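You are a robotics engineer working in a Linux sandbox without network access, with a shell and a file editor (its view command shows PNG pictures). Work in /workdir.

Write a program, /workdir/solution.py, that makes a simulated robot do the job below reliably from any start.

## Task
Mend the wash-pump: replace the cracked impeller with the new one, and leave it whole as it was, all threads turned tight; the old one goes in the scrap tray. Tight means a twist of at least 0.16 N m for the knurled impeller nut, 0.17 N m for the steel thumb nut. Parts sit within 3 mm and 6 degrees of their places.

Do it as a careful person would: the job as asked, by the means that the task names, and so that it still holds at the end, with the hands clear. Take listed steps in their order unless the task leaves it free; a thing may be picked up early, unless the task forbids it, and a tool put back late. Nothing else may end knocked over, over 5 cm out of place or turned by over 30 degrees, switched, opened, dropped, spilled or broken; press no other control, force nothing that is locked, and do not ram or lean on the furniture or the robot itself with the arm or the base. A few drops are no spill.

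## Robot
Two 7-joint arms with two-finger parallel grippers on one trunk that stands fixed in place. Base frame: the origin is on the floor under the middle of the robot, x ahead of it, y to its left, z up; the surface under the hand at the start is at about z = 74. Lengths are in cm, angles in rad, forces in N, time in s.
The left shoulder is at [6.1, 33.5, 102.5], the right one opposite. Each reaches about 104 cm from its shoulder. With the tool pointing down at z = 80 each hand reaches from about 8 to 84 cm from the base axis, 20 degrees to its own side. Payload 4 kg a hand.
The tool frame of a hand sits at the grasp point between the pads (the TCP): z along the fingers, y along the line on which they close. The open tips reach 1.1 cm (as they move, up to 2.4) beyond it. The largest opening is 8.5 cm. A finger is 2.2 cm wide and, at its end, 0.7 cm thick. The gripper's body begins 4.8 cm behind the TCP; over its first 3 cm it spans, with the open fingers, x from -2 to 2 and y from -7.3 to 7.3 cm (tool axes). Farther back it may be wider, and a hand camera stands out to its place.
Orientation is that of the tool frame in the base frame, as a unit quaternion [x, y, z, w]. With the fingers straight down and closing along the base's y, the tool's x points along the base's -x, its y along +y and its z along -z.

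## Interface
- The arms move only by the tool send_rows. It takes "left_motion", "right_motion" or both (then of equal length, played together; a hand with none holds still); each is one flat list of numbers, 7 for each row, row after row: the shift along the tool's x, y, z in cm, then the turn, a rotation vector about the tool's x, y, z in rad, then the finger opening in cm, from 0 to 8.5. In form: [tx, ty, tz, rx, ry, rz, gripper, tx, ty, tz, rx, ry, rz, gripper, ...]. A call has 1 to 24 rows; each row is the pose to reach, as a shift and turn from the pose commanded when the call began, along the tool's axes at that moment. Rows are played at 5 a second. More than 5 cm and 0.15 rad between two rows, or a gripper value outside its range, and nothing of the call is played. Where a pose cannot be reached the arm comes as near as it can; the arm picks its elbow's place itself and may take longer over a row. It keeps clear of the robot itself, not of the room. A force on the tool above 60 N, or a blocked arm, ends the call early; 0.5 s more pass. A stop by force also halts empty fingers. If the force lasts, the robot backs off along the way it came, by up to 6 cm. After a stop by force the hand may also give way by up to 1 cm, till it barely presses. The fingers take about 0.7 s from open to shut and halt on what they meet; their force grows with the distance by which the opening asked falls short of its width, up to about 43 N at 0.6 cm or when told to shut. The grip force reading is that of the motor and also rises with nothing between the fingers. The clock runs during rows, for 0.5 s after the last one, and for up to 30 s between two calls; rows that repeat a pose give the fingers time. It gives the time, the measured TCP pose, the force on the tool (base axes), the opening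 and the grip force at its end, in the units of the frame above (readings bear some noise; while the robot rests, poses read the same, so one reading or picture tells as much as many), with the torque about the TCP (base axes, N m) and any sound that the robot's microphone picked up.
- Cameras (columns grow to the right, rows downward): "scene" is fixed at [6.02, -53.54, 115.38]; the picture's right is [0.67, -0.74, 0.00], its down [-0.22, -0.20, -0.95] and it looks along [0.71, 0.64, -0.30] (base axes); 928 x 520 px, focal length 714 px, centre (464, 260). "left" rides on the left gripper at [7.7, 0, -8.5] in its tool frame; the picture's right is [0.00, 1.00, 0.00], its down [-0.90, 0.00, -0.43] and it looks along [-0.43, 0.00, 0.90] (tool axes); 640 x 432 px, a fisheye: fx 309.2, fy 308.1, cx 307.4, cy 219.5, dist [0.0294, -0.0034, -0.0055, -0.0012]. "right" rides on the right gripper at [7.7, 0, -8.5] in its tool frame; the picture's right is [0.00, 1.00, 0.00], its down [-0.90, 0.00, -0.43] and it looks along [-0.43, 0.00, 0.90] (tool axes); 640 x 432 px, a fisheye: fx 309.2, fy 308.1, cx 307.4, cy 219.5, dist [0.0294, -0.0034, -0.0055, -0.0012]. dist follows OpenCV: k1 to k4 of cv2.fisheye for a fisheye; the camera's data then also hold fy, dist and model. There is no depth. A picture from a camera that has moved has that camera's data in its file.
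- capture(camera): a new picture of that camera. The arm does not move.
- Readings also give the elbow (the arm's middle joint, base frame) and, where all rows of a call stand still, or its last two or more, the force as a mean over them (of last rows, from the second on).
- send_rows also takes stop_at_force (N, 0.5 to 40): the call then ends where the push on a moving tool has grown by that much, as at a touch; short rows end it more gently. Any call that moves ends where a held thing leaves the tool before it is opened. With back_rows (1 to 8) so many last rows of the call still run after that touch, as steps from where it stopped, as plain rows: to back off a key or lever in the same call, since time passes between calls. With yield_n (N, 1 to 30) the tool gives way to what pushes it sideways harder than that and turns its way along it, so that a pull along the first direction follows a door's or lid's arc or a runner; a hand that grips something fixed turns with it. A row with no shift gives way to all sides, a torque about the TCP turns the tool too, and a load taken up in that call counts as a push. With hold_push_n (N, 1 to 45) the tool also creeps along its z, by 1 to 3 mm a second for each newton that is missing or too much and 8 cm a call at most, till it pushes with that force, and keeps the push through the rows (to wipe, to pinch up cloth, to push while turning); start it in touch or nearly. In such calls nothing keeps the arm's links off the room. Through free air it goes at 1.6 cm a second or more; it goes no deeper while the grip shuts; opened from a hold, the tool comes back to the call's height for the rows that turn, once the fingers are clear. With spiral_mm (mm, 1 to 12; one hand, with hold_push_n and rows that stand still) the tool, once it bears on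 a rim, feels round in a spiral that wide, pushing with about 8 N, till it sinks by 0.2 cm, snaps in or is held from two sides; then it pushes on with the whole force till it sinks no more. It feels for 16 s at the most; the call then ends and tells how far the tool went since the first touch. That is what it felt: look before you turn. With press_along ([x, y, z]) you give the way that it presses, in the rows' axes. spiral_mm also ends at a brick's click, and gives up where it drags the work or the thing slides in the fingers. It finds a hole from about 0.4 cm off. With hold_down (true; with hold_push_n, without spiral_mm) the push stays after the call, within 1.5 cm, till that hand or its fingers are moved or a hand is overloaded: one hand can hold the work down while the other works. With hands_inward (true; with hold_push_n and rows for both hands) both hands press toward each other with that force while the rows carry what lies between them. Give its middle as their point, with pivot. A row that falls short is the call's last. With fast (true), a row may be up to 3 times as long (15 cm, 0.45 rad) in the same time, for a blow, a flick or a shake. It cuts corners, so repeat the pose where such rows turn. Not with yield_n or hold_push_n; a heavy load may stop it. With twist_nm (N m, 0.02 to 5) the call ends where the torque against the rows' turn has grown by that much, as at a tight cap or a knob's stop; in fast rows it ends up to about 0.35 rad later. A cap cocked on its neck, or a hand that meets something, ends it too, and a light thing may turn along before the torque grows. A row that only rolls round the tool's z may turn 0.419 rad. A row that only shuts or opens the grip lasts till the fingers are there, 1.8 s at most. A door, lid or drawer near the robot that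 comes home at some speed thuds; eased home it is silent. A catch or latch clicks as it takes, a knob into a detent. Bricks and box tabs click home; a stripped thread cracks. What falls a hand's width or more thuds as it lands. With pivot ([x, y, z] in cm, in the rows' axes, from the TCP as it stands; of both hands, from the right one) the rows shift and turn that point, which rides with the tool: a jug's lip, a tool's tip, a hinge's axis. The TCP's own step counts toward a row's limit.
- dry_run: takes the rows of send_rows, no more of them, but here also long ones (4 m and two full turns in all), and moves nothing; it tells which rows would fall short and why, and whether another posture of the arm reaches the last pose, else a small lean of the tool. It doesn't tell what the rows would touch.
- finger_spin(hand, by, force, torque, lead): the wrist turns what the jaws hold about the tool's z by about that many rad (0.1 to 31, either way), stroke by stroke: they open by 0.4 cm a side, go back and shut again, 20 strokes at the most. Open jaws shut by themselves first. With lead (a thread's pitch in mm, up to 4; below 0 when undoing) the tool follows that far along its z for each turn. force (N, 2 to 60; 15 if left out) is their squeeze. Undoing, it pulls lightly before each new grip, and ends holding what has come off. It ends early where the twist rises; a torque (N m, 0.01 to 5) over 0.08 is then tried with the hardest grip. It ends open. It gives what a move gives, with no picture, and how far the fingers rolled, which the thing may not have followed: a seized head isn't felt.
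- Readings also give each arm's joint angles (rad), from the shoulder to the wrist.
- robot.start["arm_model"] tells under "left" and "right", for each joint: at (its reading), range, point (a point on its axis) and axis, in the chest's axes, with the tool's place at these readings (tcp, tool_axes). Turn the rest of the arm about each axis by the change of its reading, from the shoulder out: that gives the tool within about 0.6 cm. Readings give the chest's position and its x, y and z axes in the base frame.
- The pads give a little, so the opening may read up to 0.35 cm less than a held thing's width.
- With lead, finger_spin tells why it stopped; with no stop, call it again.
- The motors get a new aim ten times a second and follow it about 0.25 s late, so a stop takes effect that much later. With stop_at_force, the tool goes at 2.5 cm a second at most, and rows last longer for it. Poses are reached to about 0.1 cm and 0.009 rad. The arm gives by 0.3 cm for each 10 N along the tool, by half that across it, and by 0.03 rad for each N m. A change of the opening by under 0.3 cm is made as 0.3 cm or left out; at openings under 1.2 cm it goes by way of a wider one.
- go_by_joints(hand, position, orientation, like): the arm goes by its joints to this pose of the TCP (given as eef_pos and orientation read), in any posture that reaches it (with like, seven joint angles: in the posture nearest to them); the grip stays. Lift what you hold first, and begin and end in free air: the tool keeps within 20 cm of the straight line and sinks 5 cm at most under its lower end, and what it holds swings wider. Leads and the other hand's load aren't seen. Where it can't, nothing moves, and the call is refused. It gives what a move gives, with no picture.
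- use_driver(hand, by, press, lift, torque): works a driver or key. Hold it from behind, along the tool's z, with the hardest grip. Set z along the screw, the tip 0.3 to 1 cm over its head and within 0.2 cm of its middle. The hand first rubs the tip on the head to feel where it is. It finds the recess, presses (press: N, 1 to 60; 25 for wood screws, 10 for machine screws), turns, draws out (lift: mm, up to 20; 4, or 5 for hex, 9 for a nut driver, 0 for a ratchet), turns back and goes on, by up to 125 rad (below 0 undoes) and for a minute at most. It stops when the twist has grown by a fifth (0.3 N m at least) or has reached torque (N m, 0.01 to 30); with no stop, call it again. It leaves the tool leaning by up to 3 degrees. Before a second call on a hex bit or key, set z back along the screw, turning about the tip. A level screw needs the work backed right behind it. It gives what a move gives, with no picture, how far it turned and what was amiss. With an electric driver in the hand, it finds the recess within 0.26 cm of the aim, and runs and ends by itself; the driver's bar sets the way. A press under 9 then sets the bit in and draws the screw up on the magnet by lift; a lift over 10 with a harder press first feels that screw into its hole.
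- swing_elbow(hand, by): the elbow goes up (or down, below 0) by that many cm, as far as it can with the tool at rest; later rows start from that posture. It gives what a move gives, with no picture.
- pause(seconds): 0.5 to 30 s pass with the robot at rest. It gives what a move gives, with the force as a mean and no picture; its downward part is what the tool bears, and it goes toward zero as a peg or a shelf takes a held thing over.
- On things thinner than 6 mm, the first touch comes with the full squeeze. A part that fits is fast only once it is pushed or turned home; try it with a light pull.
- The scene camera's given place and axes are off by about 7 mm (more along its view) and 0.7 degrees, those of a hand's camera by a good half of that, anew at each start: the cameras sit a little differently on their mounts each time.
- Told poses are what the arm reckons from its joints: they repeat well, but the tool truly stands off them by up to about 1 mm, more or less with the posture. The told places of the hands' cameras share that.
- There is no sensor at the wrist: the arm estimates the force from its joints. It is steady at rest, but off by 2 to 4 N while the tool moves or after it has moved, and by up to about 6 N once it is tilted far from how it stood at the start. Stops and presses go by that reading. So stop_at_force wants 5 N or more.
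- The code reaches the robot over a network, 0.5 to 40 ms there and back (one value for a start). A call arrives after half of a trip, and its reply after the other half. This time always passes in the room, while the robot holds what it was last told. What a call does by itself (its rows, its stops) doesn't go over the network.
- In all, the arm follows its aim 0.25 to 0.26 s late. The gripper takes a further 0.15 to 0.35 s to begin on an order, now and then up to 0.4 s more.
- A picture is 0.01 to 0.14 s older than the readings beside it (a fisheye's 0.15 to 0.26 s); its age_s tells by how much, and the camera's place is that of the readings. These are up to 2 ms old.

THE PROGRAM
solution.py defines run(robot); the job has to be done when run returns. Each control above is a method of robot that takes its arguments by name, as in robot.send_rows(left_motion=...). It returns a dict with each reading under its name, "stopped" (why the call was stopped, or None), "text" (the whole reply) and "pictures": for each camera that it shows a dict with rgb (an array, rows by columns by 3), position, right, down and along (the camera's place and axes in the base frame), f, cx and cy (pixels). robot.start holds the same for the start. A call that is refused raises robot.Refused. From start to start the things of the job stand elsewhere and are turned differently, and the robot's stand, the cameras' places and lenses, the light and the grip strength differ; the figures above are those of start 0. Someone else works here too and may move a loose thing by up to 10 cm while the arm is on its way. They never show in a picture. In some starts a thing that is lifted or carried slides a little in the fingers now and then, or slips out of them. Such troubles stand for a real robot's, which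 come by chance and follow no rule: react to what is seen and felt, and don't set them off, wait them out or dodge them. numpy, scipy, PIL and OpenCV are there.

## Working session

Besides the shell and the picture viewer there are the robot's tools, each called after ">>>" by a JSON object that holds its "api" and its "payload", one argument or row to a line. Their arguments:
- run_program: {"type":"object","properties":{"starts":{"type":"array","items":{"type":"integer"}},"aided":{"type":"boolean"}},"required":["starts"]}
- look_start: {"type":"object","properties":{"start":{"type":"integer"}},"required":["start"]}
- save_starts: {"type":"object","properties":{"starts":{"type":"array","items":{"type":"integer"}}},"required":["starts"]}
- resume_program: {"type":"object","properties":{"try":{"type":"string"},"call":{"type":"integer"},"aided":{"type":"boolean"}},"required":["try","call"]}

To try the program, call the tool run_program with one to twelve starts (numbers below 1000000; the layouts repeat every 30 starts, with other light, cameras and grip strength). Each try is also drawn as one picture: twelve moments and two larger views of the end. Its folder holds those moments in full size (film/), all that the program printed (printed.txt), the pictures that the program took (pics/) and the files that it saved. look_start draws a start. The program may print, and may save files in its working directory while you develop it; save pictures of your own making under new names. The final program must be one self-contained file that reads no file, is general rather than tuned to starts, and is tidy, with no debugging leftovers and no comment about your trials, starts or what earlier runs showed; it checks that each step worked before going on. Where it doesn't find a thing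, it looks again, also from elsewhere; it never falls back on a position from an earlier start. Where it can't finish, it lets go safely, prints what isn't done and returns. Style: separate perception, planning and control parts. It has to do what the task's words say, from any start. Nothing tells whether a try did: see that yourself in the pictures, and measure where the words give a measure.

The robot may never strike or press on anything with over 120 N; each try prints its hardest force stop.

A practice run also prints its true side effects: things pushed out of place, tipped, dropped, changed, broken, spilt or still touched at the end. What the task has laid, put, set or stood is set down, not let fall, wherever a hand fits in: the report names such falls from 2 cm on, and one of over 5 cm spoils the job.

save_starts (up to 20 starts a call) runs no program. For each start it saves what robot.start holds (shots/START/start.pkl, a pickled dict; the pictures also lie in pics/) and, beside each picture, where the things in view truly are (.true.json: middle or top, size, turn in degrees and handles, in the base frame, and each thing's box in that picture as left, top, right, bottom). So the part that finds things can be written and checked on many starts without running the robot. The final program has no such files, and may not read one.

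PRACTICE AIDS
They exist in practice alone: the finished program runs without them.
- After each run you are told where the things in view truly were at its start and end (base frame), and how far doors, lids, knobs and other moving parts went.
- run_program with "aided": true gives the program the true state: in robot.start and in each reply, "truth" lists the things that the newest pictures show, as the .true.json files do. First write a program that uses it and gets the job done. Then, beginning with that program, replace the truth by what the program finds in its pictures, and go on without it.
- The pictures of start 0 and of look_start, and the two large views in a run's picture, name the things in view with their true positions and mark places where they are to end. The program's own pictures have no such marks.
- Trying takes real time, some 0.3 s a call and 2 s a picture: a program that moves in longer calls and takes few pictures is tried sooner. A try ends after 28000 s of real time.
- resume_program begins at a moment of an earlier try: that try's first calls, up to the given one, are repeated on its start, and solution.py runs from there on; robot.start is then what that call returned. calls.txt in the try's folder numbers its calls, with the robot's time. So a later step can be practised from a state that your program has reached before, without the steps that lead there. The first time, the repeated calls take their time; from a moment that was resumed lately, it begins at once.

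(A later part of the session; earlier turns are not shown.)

View /workdir/my/a.png

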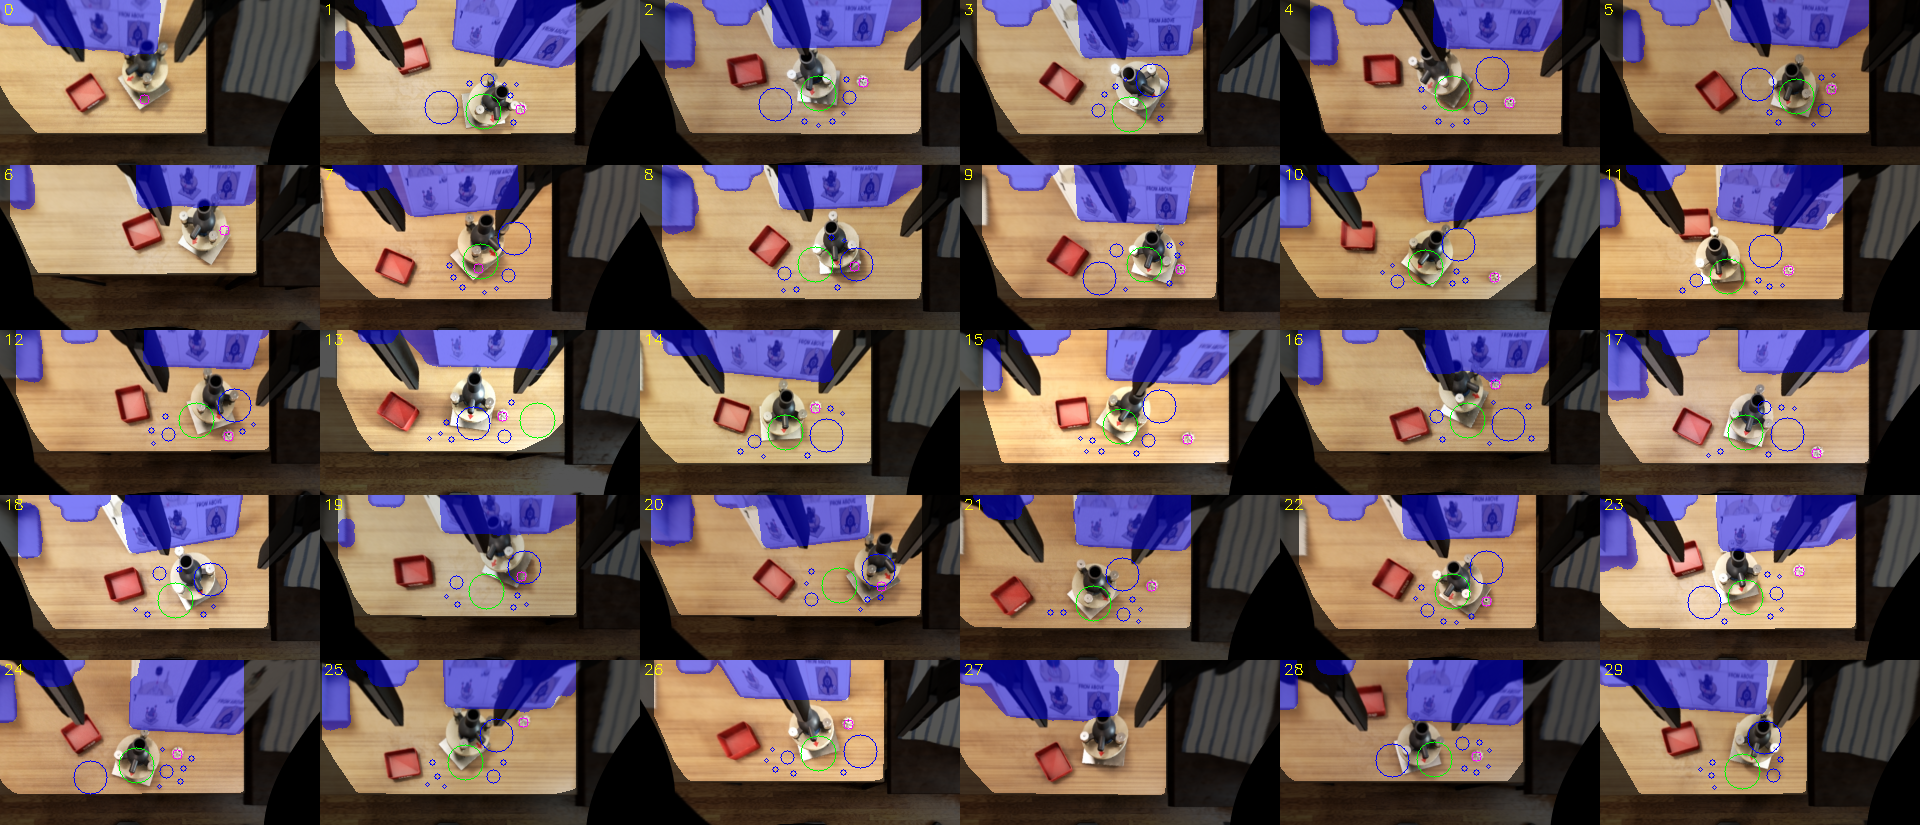

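```bash
cd /workdir; ls; ls src dev runs; wc -l src/*; cat src/p0_head.py src/p1_geom.py src/p2_shapes.py
```

```text
data
dev
my
pics
runs
shots
solution.py
src
start0
dev:
G.json
base.py
data.py
e1.py
e2.py
e3.py
e4.py
e5.py
e6.py
e7.py
lib.py
s1.py
t_find.py
t_geo.py
t_map.py
t_ortho.py
t_parts.py
t_parts2.py
t_plan.py
t_rep.py

runs:
003_start2
004_start2
005_start2
005_start4
006_start0
006_start1
006_start18
006_start22
006_start27
006_start8
007_start1
008_start1
009_start1
010_start0
010_start1
010_start10
010_start11
010_start2
010_start3
010_start4
010_start5
010_start6
010_start7
010_start8
010_start9
011_start12
011_start13
011_start14
011_start15
011_start16
011_start17
011_start18
011_start19
011_start20
011_start21
011_start22
011_start23
012_start24
012_start25
012_start26
012_start27
012_start28
012_start29

src:
p0_head.py
p1_geom.py
p2_shapes.py
p3_vision.py
p4_find.py
p5_plan.py
    7 src/p0_head.py
   76 src/p1_geom.py
  187 src/p2_shapes.py
  185 src/p3_vision.py
  126 src/p4_find.py
  197 src/p5_plan.py
  778 total
import math
from dataclasses import dataclass
from functools import cached_property

import cv2
import numpy as np
from scipy.spatial.transform import Rotation


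# ----------------------------------------------------------------------------
# Geometry (cm, rad; base frame unless said otherwise)
# ----------------------------------------------------------------------------

UP = np.array([0.0, 0.0, 1.0])


def rotation(vector):
    return Rotation.from_rotvec(vector).as_matrix()


def rotation_vector(matrix):
    return Rotation.from_matrix(matrix).as_rotvec()


def heading(angle):
    return np.array([math.cos(angle), math.sin(angle), 0.0])


def bearing(vector):
    return math.atan2(vector[1], vector[0])


def flat_distance(a, b):
    return math.hypot(a[0] - b[0], a[1] - b[1])


def wrap(angle, period=2 * math.pi):
    return (angle + period / 2) % period - period / 2


def at_height(point, z):
    return np.array([point[0], point[1], z], float)


class Pose:
    """Where a thing's own frame stands."""

    def __init__(self, origin, axes):
        self.origin = np.array(origin, float)
        self.axes = np.array(axes, float)

    @classmethod
    def upright(cls, origin, yaw=0.0):
        return cls(origin, rotation(UP * yaw))

    @property
    def yaw(self):
        return bearing(self.axes[:, 0])

    @property
    def tilt(self):
        return math.acos(min(1.0, self.axes[2, 2]))

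    def to_world(self, points):
        return np.asarray(points) @ self.axes.T + self.origin

    def to_own(self, points):
        return (np.asarray(points) - self.origin) @ self.axes

    def carrying(self, inner):
        """The pose in the world of something that has the pose inner in this frame."""
        return Pose(self.to_world(inner.origin), self.axes @ inner.axes)

    def within(self, outer):
        return Pose(outer.to_own(self.origin), outer.axes.T @ self.axes)

    def nudged(self, step):
        return Pose(self.origin + step[:3], rotation(step[3:]) @ self.axes)


def finger_reach(opening):
    """How far the fingertips stand beyond the TCP."""
    return math.sqrt(5.72 ** 2 - (opening / 2 - 0.57) ** 2) - 3.33


# ----------------------------------------------------------------------------
# What the robot and the parts look like
# ----------------------------------------------------------------------------

TABLE = 74.0
SHOULDER = np.array([6.1, -33.5, 102.5])
CAMERA_PLACE = np.array([7.7, 0.0, -8.5])
CAMERA_AXES = np.array([[0.0, -0.902, -0.431], [1.0, 0.0, 0.0], [0.0, -0.431, 0.902]])
EDGE_STEP = 0.2


class Shape:
    """Edges to look for, and upright solids that hide them, in a thing's own frame."""

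    def __init__(self):
        self.points = np.zeros((0, 3))
        self.tangents = np.zeros((0, 3))
        self.radii = np.zeros(0)
        self.depths = np.zeros(0)
        self.solids = np.zeros((0, 5))

    @property
    def size(self):
        return len(self.points)

    def _add(self, points, tangents, radius=0.0, depth=0.0):
        self.points = np.vstack([self.points, points])
        self.tangents = np.vstack([self.tangents, np.broadcast_to(tangents, points.shape)])
        self.radii = np.concatenate([self.radii, np.full(len(points), radius)])
        self.depths = np.concatenate([self.depths, np.full(len(points), depth)])
        return self

    def circle(self, radius, z, at=(0, 0), depth=0.0, span=(-math.pi, math.pi)):
        """A level rim. Where a wall of that depth under it faces the eye, the wall's foot counts."""
        count = max(12, round(radius * (span[1] - span[0]) / EDGE_STEP))
        angles = span[0] + (np.arange(count) + 0.5) * (span[1] - span[0]) / count
        out = np.stack([np.cos(angles), np.sin(angles), 0 * angles], 1)
        return self._add(out * radius + at_height(at, z), np.cross(UP, out), depth=depth)

    def line(self, start, end, radius=0.0, depth=0.0):
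        """A straight edge or, with a radius, one side of a round rod's outline."""
        run = np.subtract(end, start)
        count = max(2, round(np.linalg.norm(run) / EDGE_STEP))
        steps = (np.arange(count)[:, None] + 0.5) / count
        return self._add(start + steps * run, run / np.linalg.norm(run), radius, depth)

    def polygon(self, corners, z, depth=0.0):
        for start, end in zip(corners, corners[1:] + corners[:1]):
            self.line((*start, z), (*end, z), depth=depth)
        return self

    def rod(self, start, end, radius):
        return self.line(start, end, radius).line(start, end, -radius)

    def solid(self, radius, bottom, top, at=(0, 0)):
        self.solids = np.vstack([self.solids, [at[0], at[1], radius, bottom, top]])
        return self

    def drum(self, radius, bottom, top, at=(0, 0)):
        """An upright cylinder with its top rim and sides."""
        self.circle(radius, top, at).rod(at_height(at, bottom), at_height(at, top), radius)
        return self.solid(radius, bottom, top, at)

    def add(self, other, origin=(0, 0, 0), yaw=0.0, edges=True):
        pose = Pose.upright(origin, yaw)
        if edges:
            self.points = np.vstack([self.points, pose.to_world(other.points)])
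            self.tangents = np.vstack([self.tangents, other.tangents @ pose.axes.T])
            self.radii = np.concatenate([self.radii, other.radii])
            self.depths = np.concatenate([self.depths, other.depths])
        for x, y, radius, bottom, top in other.solids:
            self.solid(radius, bottom + origin[2], top + origin[2], pose.to_world([x, y, 0]))
        return self

    def outline(self, eye):
        side = np.cross(self.tangents, self.points - eye)
        side *= (self.radii / (np.linalg.norm(side, axis=1) + 1e-9))[:, None]
        faces_eye = (np.cross(self.tangents, UP) * (eye - self.points)).sum(1) > 0
        return self.points + side - np.outer(self.depths * faces_eye, UP)

    def hidden(self, points, eye):
        ray = (eye - points)[:, None]
        start = points[:, None, :2] - self.solids[:, :2]
        rise = np.maximum(ray[..., 2], 1e-3)
        enter = np.maximum((self.solids[:, 3] - points[:, 2:]) / rise, 0)
        leave = (self.solids[:, 4] - points[:, 2:]) / rise
        closest = -(start * ray[..., :2]).sum(2) / ((ray[..., :2] ** 2).sum(2) + 1e-9)
        closest = np.minimum(np.maximum(closest, enter), leave)
        miss = np.linalg.norm(start + closest[..., None] * ray[..., :2], axis=2)
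        margin = np.minimum(0.08 * closest * rise, 0.15) - 0.04
        return ((leave > enter + 1e-3) & (miss < self.solids[:, 2] + margin)).any(1)

    def seen_from(self, eye):
        points = self.outline(eye)
        visible = ~self.hidden(points, eye)
        return points[visible], self.tangents[visible]


# The pump's own frame lies on the table under its shaft, with x toward the red arrow.
FLANGE_TOP = 7.6
PIN_TOP = 11.9
STUD_ANGLES = np.radians([60, 180, 300])
STUD_CIRCLE = 5.8
PLATE_CORNERS = [(-6.8, -7.8), (6.8, -7.8), (6.8, 7.8), (-6.8, 7.8)]
PUMP_RADIUS = 10.3
TRAY_CORNER = (6.0, 5.0)
TRAY_HEIGHT = 2.8
TRAY_FLOOR = 0.4


def body_shape():
    shape = Shape().circle(7.2, FLANGE_TOP, depth=1.0).solid(7.2, 6.6, FLANGE_TOP).solid(4.5, 0.8, 6.6)
    shape.polygon(PLATE_CORNERS, 0.8, depth=0.3)
    shape.polygon([(4.2, -0.35), (5.38, -0.35), (5.38, -1.02), (6.8, 0), (5.38, 1.02), (5.38, 0.35),
                   (4.2, 0.35)], FLANGE_TOP)
    stud = Shape().drum(0.3, 10.3, PIN_TOP, (STUD_CIRCLE, 0)).solid(0.6, FLANGE_TOP, 9.6, (STUD_CIRCLE, 0))
    for angle in STUD_ANGLES:
        shape.add(stud, yaw=angle)
    return shape.solid(0.4, FLANGE_TOP, PIN_TOP)


def cover_shape():
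    shape = Shape().circle(1.8, 5.23).circle(1.43, 5.23).circle(3.35, 0.85, depth=0.7)
    shape.solid(1.8, 0, 5.23).solid(2.6, 0, 2.5).solid(3.1, 0, 1.5).rod((3.5, 0, 1.19), (6.0, 0, 1.19), 0.88)
    for x in (3.4, 4.2, 5.0, 5.8, 6.3):
        shape.solid(0.65, 0.8, 1.6, (x, 0))
    lug = Shape().circle(1.09, 0.6, (STUD_CIRCLE, 0), 0.6, (-2.2, 2.2))
    lug.line((3.5, -0.78, 0.6), (4.9, -0.78, 0.6), depth=0.6).line((4.9, 0.78, 0.6), (3.5, 0.78, 0.6), depth=0.6)
    lug.solid(0.75, 0, 0.6, (3.4, 0)).solid(0.75, 0, 0.6, (4.3, 0)).solid(1.05, 0, 0.6, (STUD_CIRCLE, 0))
    for angle in STUD_ANGLES:
        shape.add(lug, yaw=angle)
    return shape


def washer_shape(radius, bore, height, depth=0.0):
    return Shape().circle(radius, height, depth=depth).circle(bore, height).solid(radius, 0, height)


def impeller_shape():
    return Shape().circle(2.19, 0.4, depth=0.4).add(washer_shape(0.9, 0.45, 1.8))


def tray_shape():
    shape = Shape().polygon([(-6, -5), (6, -5), (6, 5), (-6, 5)], TRAY_HEIGHT, depth=TRAY_HEIGHT)
    return shape.polygon([(-5.7, -4.7), (5.7, -4.7), (5.7, 4.7), (-5.7, 4.7)], TRAY_HEIGHT)


@dataclass(frozen=True)
class Kind:
    """What is known of a sort of part. Heights count from its foot."""

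    name: str
    shape: Shape
    radius: float           # of its footprint
    height: float
    width: float            # where the fingers take it
    grip: float             # height of the TCP when they do
    gap: float              # finger opening that slips over it
    marks: Shape = None     # its round features, if it is not round as a whole
    pitch: float = 0.0      # of its thread
    perch: float = 0.0      # how far above its seat a nut rests before it is turned
    tight: float = 0.0      # twist that counts as tight, N m


PIPE_MOUTH = Shape().circle(1.8, 5.23).circle(1.43, 5.23)
THUMB_NUT = Kind("steel thumb nut", washer_shape(1.245, 0.31, 1.4), 1.25, 1.4, 2.49, 2.55, 3.4,
                 pitch=0.1, perch=0.6, tight=0.17)
COVER = Kind("cover", cover_shape(), 7.0, 5.2, 3.6, 5.7, 5.2, marks=PIPE_MOUTH)
RING = Kind("diffuser ring", washer_shape(3.0, 1.43, 2.0), 3.0, 2.0, 6.0, 2.45, 7.2)
IMPELLER_NUT = Kind("knurled impeller nut", washer_shape(1.2, 0.44, 1.3, depth=1.3), 1.2, 1.3, 2.38, 2.55, 3.35,
                    pitch=0.125, perch=0.75, tight=0.16)
COLLAR = Kind("thrust collar", washer_shape(1.08, 0.48, 0.8), 1.1, 0.8, 2.16, 2.5, 3.3)
IMPELLER = Kind("impeller", impeller_shape(), 2.2, 1.8, 1.8, 3.6, 2.9)


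class Part:
    """One part, with its seat in the pump's frame and where it is now."""

    def __init__(self, kind, seat, fitted=True, name=None):
        self.kind = kind
        self.name = name or kind.name
        self.seat = np.array(seat, float)
        self.fitted = fitted
        self.pose = None        # where it was last known to stand, when it is off the pump
        self.berth = None       # the place on the table that is kept free for it
```

```bash
cd /workdir; cat src/p3_vision.py src/p4_find.py
```

```text
# ----------------------------------------------------------------------------
# Perception: pictures, and fitting a known shape to their edges
# ----------------------------------------------------------------------------

class Mount:
    """How far the hand camera sits off its told place: shift and turn in its own axes."""

    SPREAD = np.array([0.4, 0.4, 0.4, 0.008, 0.008, 0.008])

    def __init__(self):
        self.error = np.zeros(6)


class View:
    """One picture of the hand camera."""

    def __init__(self, picture, opening, mount):
        self.mount = mount
        self.told = Pose(picture["position"], Rotation.from_matrix(
            np.array([picture["right"], picture["down"], picture["along"]]).T).as_matrix())
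        self.focal = np.float32([picture["f"], picture["fy"]])
        self.centre = np.float32([picture["cx"], picture["cy"]])
        self.distortion = np.float32([*picture["dist"][::-1], 1.0])
        self.rgb = cv2.GaussianBlur(np.asarray(picture["rgb"], np.float32) / 255, (0, 0), 0.7)
        lab = cv2.cvtColor(self.rgb, cv2.COLOR_RGB2Lab) * np.float32([1, 1.5, 1.5])
        self.slope_u = cv2.Sobel(lab, -1, 1, 0, scale=1 / 8)
        self.slope_v = cv2.Sobel(lab, -1, 0, 1, scale=1 / 8)
        self.clear = self._clear_of_fingers(opening)

    @cached_property
    def grain(self):
        """Which way the edges run around each pixel, as the doubled angle of their normal."""
        uu, vv, uv = ((a * b).sum(2) for a, b in ((self.slope_u,) * 2, (self.slope_v,) * 2,
                                                 (self.slope_u, self.slope_v)))
        field = np.dstack([uu - vv, 2 * uv]) * (self.clear / (uu + vv + 16))[..., None]
        return cv2.GaussianBlur(field, (0, 0), 1.2)

    def lens(self, rays):
        off_axis = np.hypot(rays[..., 0], rays[..., 1]) + 1e-9
        angle = np.minimum(np.arctan2(off_axis, rays[..., 2]), 1.5)
        bent = angle * np.polyval(self.distortion, angle ** 2)
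        return rays[..., :2] * (bent / off_axis)[..., None] * self.focal + self.centre

    def _clear_of_fingers(self, opening):
        """Mask of the pixels that show the room."""
        mask = np.zeros(self.rgb.shape[:2], np.uint8)
        cv2.circle(mask, tuple(int(c) for c in self.centre), 335, 1, -1)
        mask[:3] = mask[-35:] = mask[:, :3] = mask[:, -3:] = 0
        inner, tip = opening / 2 - 0.35, finger_reach(opening) + 0.3
        for side in (-1, 1):
            for outline in ([(inner, tip), (inner + 1.5, tip), (inner + 2.0, -1.5), (inner, -1.5)],
                            [(inner, 0.0), (inner + 3.2, 0.0), (7.8, -4.5), (min(inner, 1.5), -4.5)]):
                corners = np.array([(x, side * y, z) for y, z in outline for x in (-2.0, 1.5)])
                pixels = self.lens((corners - CAMERA_PLACE) @ CAMERA_AXES)
                cv2.fillConvexPoly(mask, cv2.convexHull(pixels.astype(np.int32)), 0)
        return mask.astype(np.float32)

    def camera(self, error=None):
        error = self.mount.error if error is None else error
        return Pose(self.told.to_world(error[:3]), self.told.axes @ rotation(error[3:]))

    def project(self, points, error=None):
        return self.lens(self.camera(error).to_own(points))

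    @staticmethod
    def sample(image, pixels):
        """The image's values at a 2-D array of pixel places."""
        return cv2.remap(image, pixels.astype(np.float32), None, cv2.INTER_LINEAR)

    def shows(self, pixels):
        return self.sample(self.clear, pixels) > 0.99

    def nearest_edges(self, pixels, normals, reach):
        """Offset along each normal to the likeliest edge, and that edge's strength (0 to 1)."""
        offsets = np.arange(-reach - 1.0, reach + 1.25, 0.5)
        places = pixels[:, None] + offsets[None, :, None] * normals[:, None]
        du, dv = self.sample(self.slope_u, places), self.sample(self.slope_v, places)
        nu, nv = normals[:, 0, None, None], normals[:, 1, None, None]
        across = ((du * nu + dv * nv) ** 2).sum(2)
        along = ((du * nv - dv * nu) ** 2).sum(2)
        slope = np.sqrt(np.maximum(across - along, 0))
        before, here, after = slope[:, :-2], slope[:, 1:-1], slope[:, 2:]
        strength = np.where((here > before) & (here >= after), here ** 2 / (here ** 2 + 9.0), 0)
        best = np.argmax(strength * here ** 0.25 * np.exp(-(offsets[1:-1] / reach) ** 2), axis=1)
        rows = np.arange(len(pixels))
        a, b, c = before[rows, best], here[rows, best], after[rows, best]
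        between = np.clip(0.25 * (c - a) / np.maximum(2 * b - a - c, 1e-6), -0.25, 0.25)
        return offsets[1:-1][best] + between, strength[rows, best]


class Match:
    """A shape's visible edge points in one view, each paired with the picture's nearest edge."""

    def __init__(self, view, shape, pose, reach):
        self.view = view
        points, tangents = shape.seen_from(pose.to_own(view.camera().origin))
        pixels = view.project(pose.to_world(points))
        run = view.project(pose.to_world(points + 0.02 * tangents)) - pixels
        normals = run[:, ::-1] * [1, -1] / (np.linalg.norm(run, axis=1, keepdims=True) + 1e-9)
        shown = view.shows(pixels[None])[0]
        self.points, self.pixels, self.normals = points[shown], pixels[shown], normals[shown]
        self.offsets = self.strength = np.zeros(0)
        if shown.any():
            self.offsets, self.strength = view.nearest_edges(self.pixels, self.normals, reach)

    def weights(self, scale):
        return self.strength / (1 + (self.offsets / scale) ** 2) ** 2

    def shift(self, pose, error=None):
        """How far the points move along their normals with another pose or mount."""
        moved = self.view.project(pose.to_world(self.points), error)
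        return ((moved - self.pixels) * self.normals).sum(1)


ON_TABLE = np.array([3.0, 3.0, 0.0, 0.0, 0.0, 0.0])
TURNING = np.array([3.0, 3.0, 0.0, 0.0, 0.0, 0.3])
FREE = np.array([3.0, 3.0, 1.0, 0.2, 0.2, 0.3])


def fit_shape(views, shape, pose, freedom, reaches=(8, 5, 3, 2, 2), calibrate=False):
    """Moves pose (within freedom) till the shape's edges lie on those of the views.

    With calibrate the camera's mount is estimated too. Returns the pose and the
    share of the visible outline that the pictures confirm.
    """
    mount = views[0].mount
    spread = np.concatenate([freedom, Mount.SPREAD * calibrate])
    free = np.flatnonzero(spread)
    for reach in reaches:
        normal = np.diag(1 / spread[free] ** 2)
        right = -np.concatenate([np.zeros(6), mount.error])[free] / spread[free] ** 2
        for view in views:
            match = Match(view, shape, pose, reach)
            probes = np.eye(12)[free] * 1e-3
            slopes = np.array([match.shift(pose.nudged(p[:6]), mount.error + p[6:]) for p in probes]) * 1e3
            weighted = slopes * match.weights(0.6 * reach)
            normal += weighted @ slopes.T
            right += weighted @ match.offsets
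        step = np.zeros(12)
        step[free] = np.linalg.solve(normal, right)
        pose = pose.nudged(step[:6])
        mount.error = mount.error + step[6:]
    return pose, agreement(views, shape, pose)


def agreement(views, shape, pose):
    votes = np.concatenate([Match(view, shape, pose, 2).weights(1.8) for view in views])
    return votes.sum() / max(len(votes), 0.25 * len(views) * shape.size)


def evidence(view, shape, origins, axes, most_points):
    """A quick, lenient score of the shape at each of many origins."""
    typical = Pose(origins.mean(0), axes)
    points, tangents = shape.seen_from(typical.to_own(view.camera().origin))
    pick = np.linspace(0, len(points) - 1, min(most_points, len(points))).astype(int)
    camera = view.camera()
    places = camera.to_own(origins).astype(np.float32)[:, None]
    turn = (axes.T @ camera.axes).astype(np.float32)
    rays = places + points[pick].astype(np.float32) @ turn
    pixels = view.lens(rays)
    run = view.lens(rays + 0.05 * tangents[pick].astype(np.float32) @ turn) - pixels
    du, dv = run[..., 0], run[..., 1]
    grain = view.sample(view.grain, pixels)
    return ((grain[..., 0] * (dv * dv - du * du) - grain[..., 1] * 2 * du * dv) / (du * du + dv * dv + 1e-9)).mean(1)


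def likely_places(view, shape, centre, radius, count):
    """The best few origins for a round, upright shape within radius of centre."""
    step = max(0.01 * np.linalg.norm(view.camera().origin - centre), radius / 150)
    span = np.arange(-radius, radius + step, step)
    grid = centre + np.stack([*np.meshgrid(span, span, indexing="ij"), np.zeros((len(span),) * 2)], -1)
    score = np.array([evidence(view, shape, row, np.eye(3), 36) for row in grid], np.float32)
    peak = score >= cv2.dilate(score, np.ones((7, 7), np.uint8))
    return grid[peak][np.argsort(-score[peak])[:count]]


def likely_turns(view, shape, place, pivot, tilts, count):
    """The best few poses of a shape that has its point pivot where an upright one at place has it."""
    poses = [Pose(place + pivot - axes @ pivot, axes)
             for axes in (rotation(tilt) @ rotation(UP * yaw)
                          for tilt in tilts for yaw in np.arange(0, 2 * math.pi, 0.1))]
    scores = [evidence(view, shape, pose.origin[None], pose.axes, 250)[0] for pose in poses]
    return [poses[i] for i in np.argsort(scores)[::-1][:count]]


# ----------------------------------------------------------------------------
# Perception: finding the pump, the parts, the tray and the free table top
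# ----------------------------------------------------------------------------

PUMP_SURE = 0.6
PART_SURE = 0.55
TRAY_SURE = 0.4
UPRIGHT = [np.zeros(3)]
LEANING = UPRIGHT + [0.12 * heading(angle) for angle in np.radians(range(0, 360, 60))]


def best_fit(view, shape, guesses, freedom):
    fits = [fit_shape([view], shape, guess, freedom) for guess in guesses]
    return max(fits, key=lambda fit: fit[1], default=(None, 0.0))


def find_pump(view, shape, centre, radius, covered):
    """The pump's pose if the view shows it within radius of centre, else None."""
    if covered:
        marks, pivot, tilts, freedom = Shape().add(PIPE_MOUTH, UP * 9.6), UP * 14.8, LEANING, FREE
    else:
        marks, pivot, tilts, freedom = Shape().circle(7.2, FLANGE_TOP, depth=1.0), UP, UPRIGHT, TURNING
    for place in likely_places(view, marks, at_height(centre, TABLE), radius, 2):
        pose, score = best_fit(view, shape, likely_turns(view, shape, place, pivot, tilts, 3), freedom)
        if score > PUMP_SURE:
            return pose
    return None


def resting(pump):
    """The pump's pose with the lowest corner of its base plate on the table."""
    if pump.tilt < 0.02:
        return Pose.upright(at_height(pump.origin, TABLE), pump.yaw)
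    lowest = min(pump.to_world([*corner, 0.0])[2] for corner in PLATE_CORNERS)
    return Pose(pump.origin + UP * (TABLE - lowest), pump.axes)


def find_part(view, kind, last, radius, possible):
    """The best pose of an upright part within radius of its last pose, and its score.

    Only places for which possible(view, place) holds are considered.
    """
    places = likely_places(view, kind.marks or kind.shape, last.origin, radius, 20)
    places = [place for place in places if possible(view, place)][:4]
    if kind.marks:
        guesses = [pose for place in places for pose in likely_turns(view, kind.shape, place, UP, UPRIGHT, 2)]
        return best_fit(view, kind.shape, guesses, TURNING)
    return best_fit(view, kind.shape, [Pose.upright(place, last.yaw) for place in places], ON_TABLE)


CELL = 0.4
GRID = np.stack(np.meshgrid(np.arange(38, 104, CELL), np.arange(-78, 50, CELL), [TABLE], indexing="ij"), -1)[:, :, 0]


def disc(radius):
    return cv2.getStructuringElement(cv2.MORPH_ELLIPSE, (2 * round(radius / CELL) + 1,) * 2)


def cells_near(point, radius):
    return np.linalg.norm(GRID[..., :2] - point[:2], axis=2) < radius


def cell_of(point):
    return tuple(np.clip(np.round((point[:2] - GRID[0, 0, :2]) / CELL).astype(int), 0, np.array(GRID.shape[:2]) - 1))


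def distance_to_box(pose, corner):
    """Per cell, the distance to the level rectangle that has this corner in the pose's frame."""
    return np.linalg.norm(np.maximum(abs(pose.to_own(GRID)[..., :2]) - corner, 0), axis=2)


def tints(view, height):
    """Per cell of the grid: is it shown, its brightness, and its red over green and green over blue."""
    pixels = view.project(GRID + UP * height)
    light = np.log(view.sample(view.rgb, pixels) + 0.03)
    return view.shows(pixels), light[..., 1], light[..., :2] - light[..., 1:]


def find_tray(view):
    """The red tray's pose if the view shows it, else None."""
    shown, light, tint = tints(view, TRAY_HEIGHT / 2)
    red = shown & (tint[..., 0] - np.maximum(tint[..., 1], 0) > 0.2) & (light + tint[..., 0] > -1.5)
    red = cv2.morphologyEx(red.astype(np.uint8), cv2.MORPH_CLOSE, disc(0.8))
    count, labels, stats, _ = cv2.connectedComponentsWithStats(cv2.morphologyEx(red, cv2.MORPH_OPEN, disc(1.2)))
    guesses = []
    for label in range(1, count):
        if 50 < stats[label, cv2.CC_STAT_AREA] * CELL ** 2 < 220:
            middle, _, angle = cv2.minAreaRect(GRID[labels == label][:, :2].astype(np.float32))
            guesses += [Pose.upright(at_height(middle, TABLE), math.radians(angle + turn)) for turn in (0, 90)]
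    pose, score = best_fit(view, tray_shape(), guesses, TURNING)
    return pose if score > TRAY_SURE else None


def bare_wood(view, around):
    """The cells where the view shows the bare top of the table that the point around lies on."""
    shown, light, tint = tints(view, 0.0)
    sample = shown & cells_near(around, 28) & (GRID[..., 0] > around[0] - 8) & (tint.sum(2) > 0.2)
    if sample.sum() < 500:
        return np.zeros(shown.shape, bool)
    wood = np.median(tint[sample], axis=0)
    depth = tint @ wood / (wood @ wood)
    hue = tint @ [wood[1], -wood[0]] / np.linalg.norm(wood)
    step = cv2.morphologyEx(depth.astype(np.float32), cv2.MORPH_GRADIENT, np.ones((3, 3), np.uint8))
    bare = shown & (abs(depth - 1) < 0.5) & (abs(hue) < 0.12) & (step < 0.2)
    bare &= light > np.median(light[sample]) - 0.9
    count, labels = cv2.connectedComponents(cv2.morphologyEx(bare.astype(np.uint8), cv2.MORPH_OPEN, disc(1.6)))
    return np.isin(labels, [label for label in range(1, count) if (sample & (labels == label)).sum() > 300])


class TableMap:
    """Per cell, how far the table's edge and the nearest foreign thing are."""

    def __init__(self, views, around, known):
        """known lists (place, radius) of the job's own things, which are no clutter."""
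        votes = np.sum([bare_wood(view, around) for view in views], axis=0)
        chances = np.sum([view.shows(view.project(GRID)) for view in views], axis=0)
        cells = np.argwhere((votes >= 2) & (votes > 0.5 * chances))[:, ::-1]
        top = np.zeros(votes.shape, np.uint8)
        cv2.fillConvexPoly(top, cv2.convexHull(np.vstack([cells, cells + [0, len(top)]]).astype(np.int32)), 1)
        explained = np.any([votes > 0] + [cells_near(place, radius) for place, radius in known], axis=0)
        clutter = cv2.morphologyEx(top * ~explained, cv2.MORPH_OPEN, disc(3.2))
        self.to_edge = cv2.distanceTransform(top, cv2.DIST_L2, 5) * CELL
        self.to_clutter = np.minimum(cv2.distanceTransform(1 - clutter, cv2.DIST_L2, 5) * CELL, 99)
        self.clutter = GRID[::5, ::5][clutter[::5, ::5] > 0]
```

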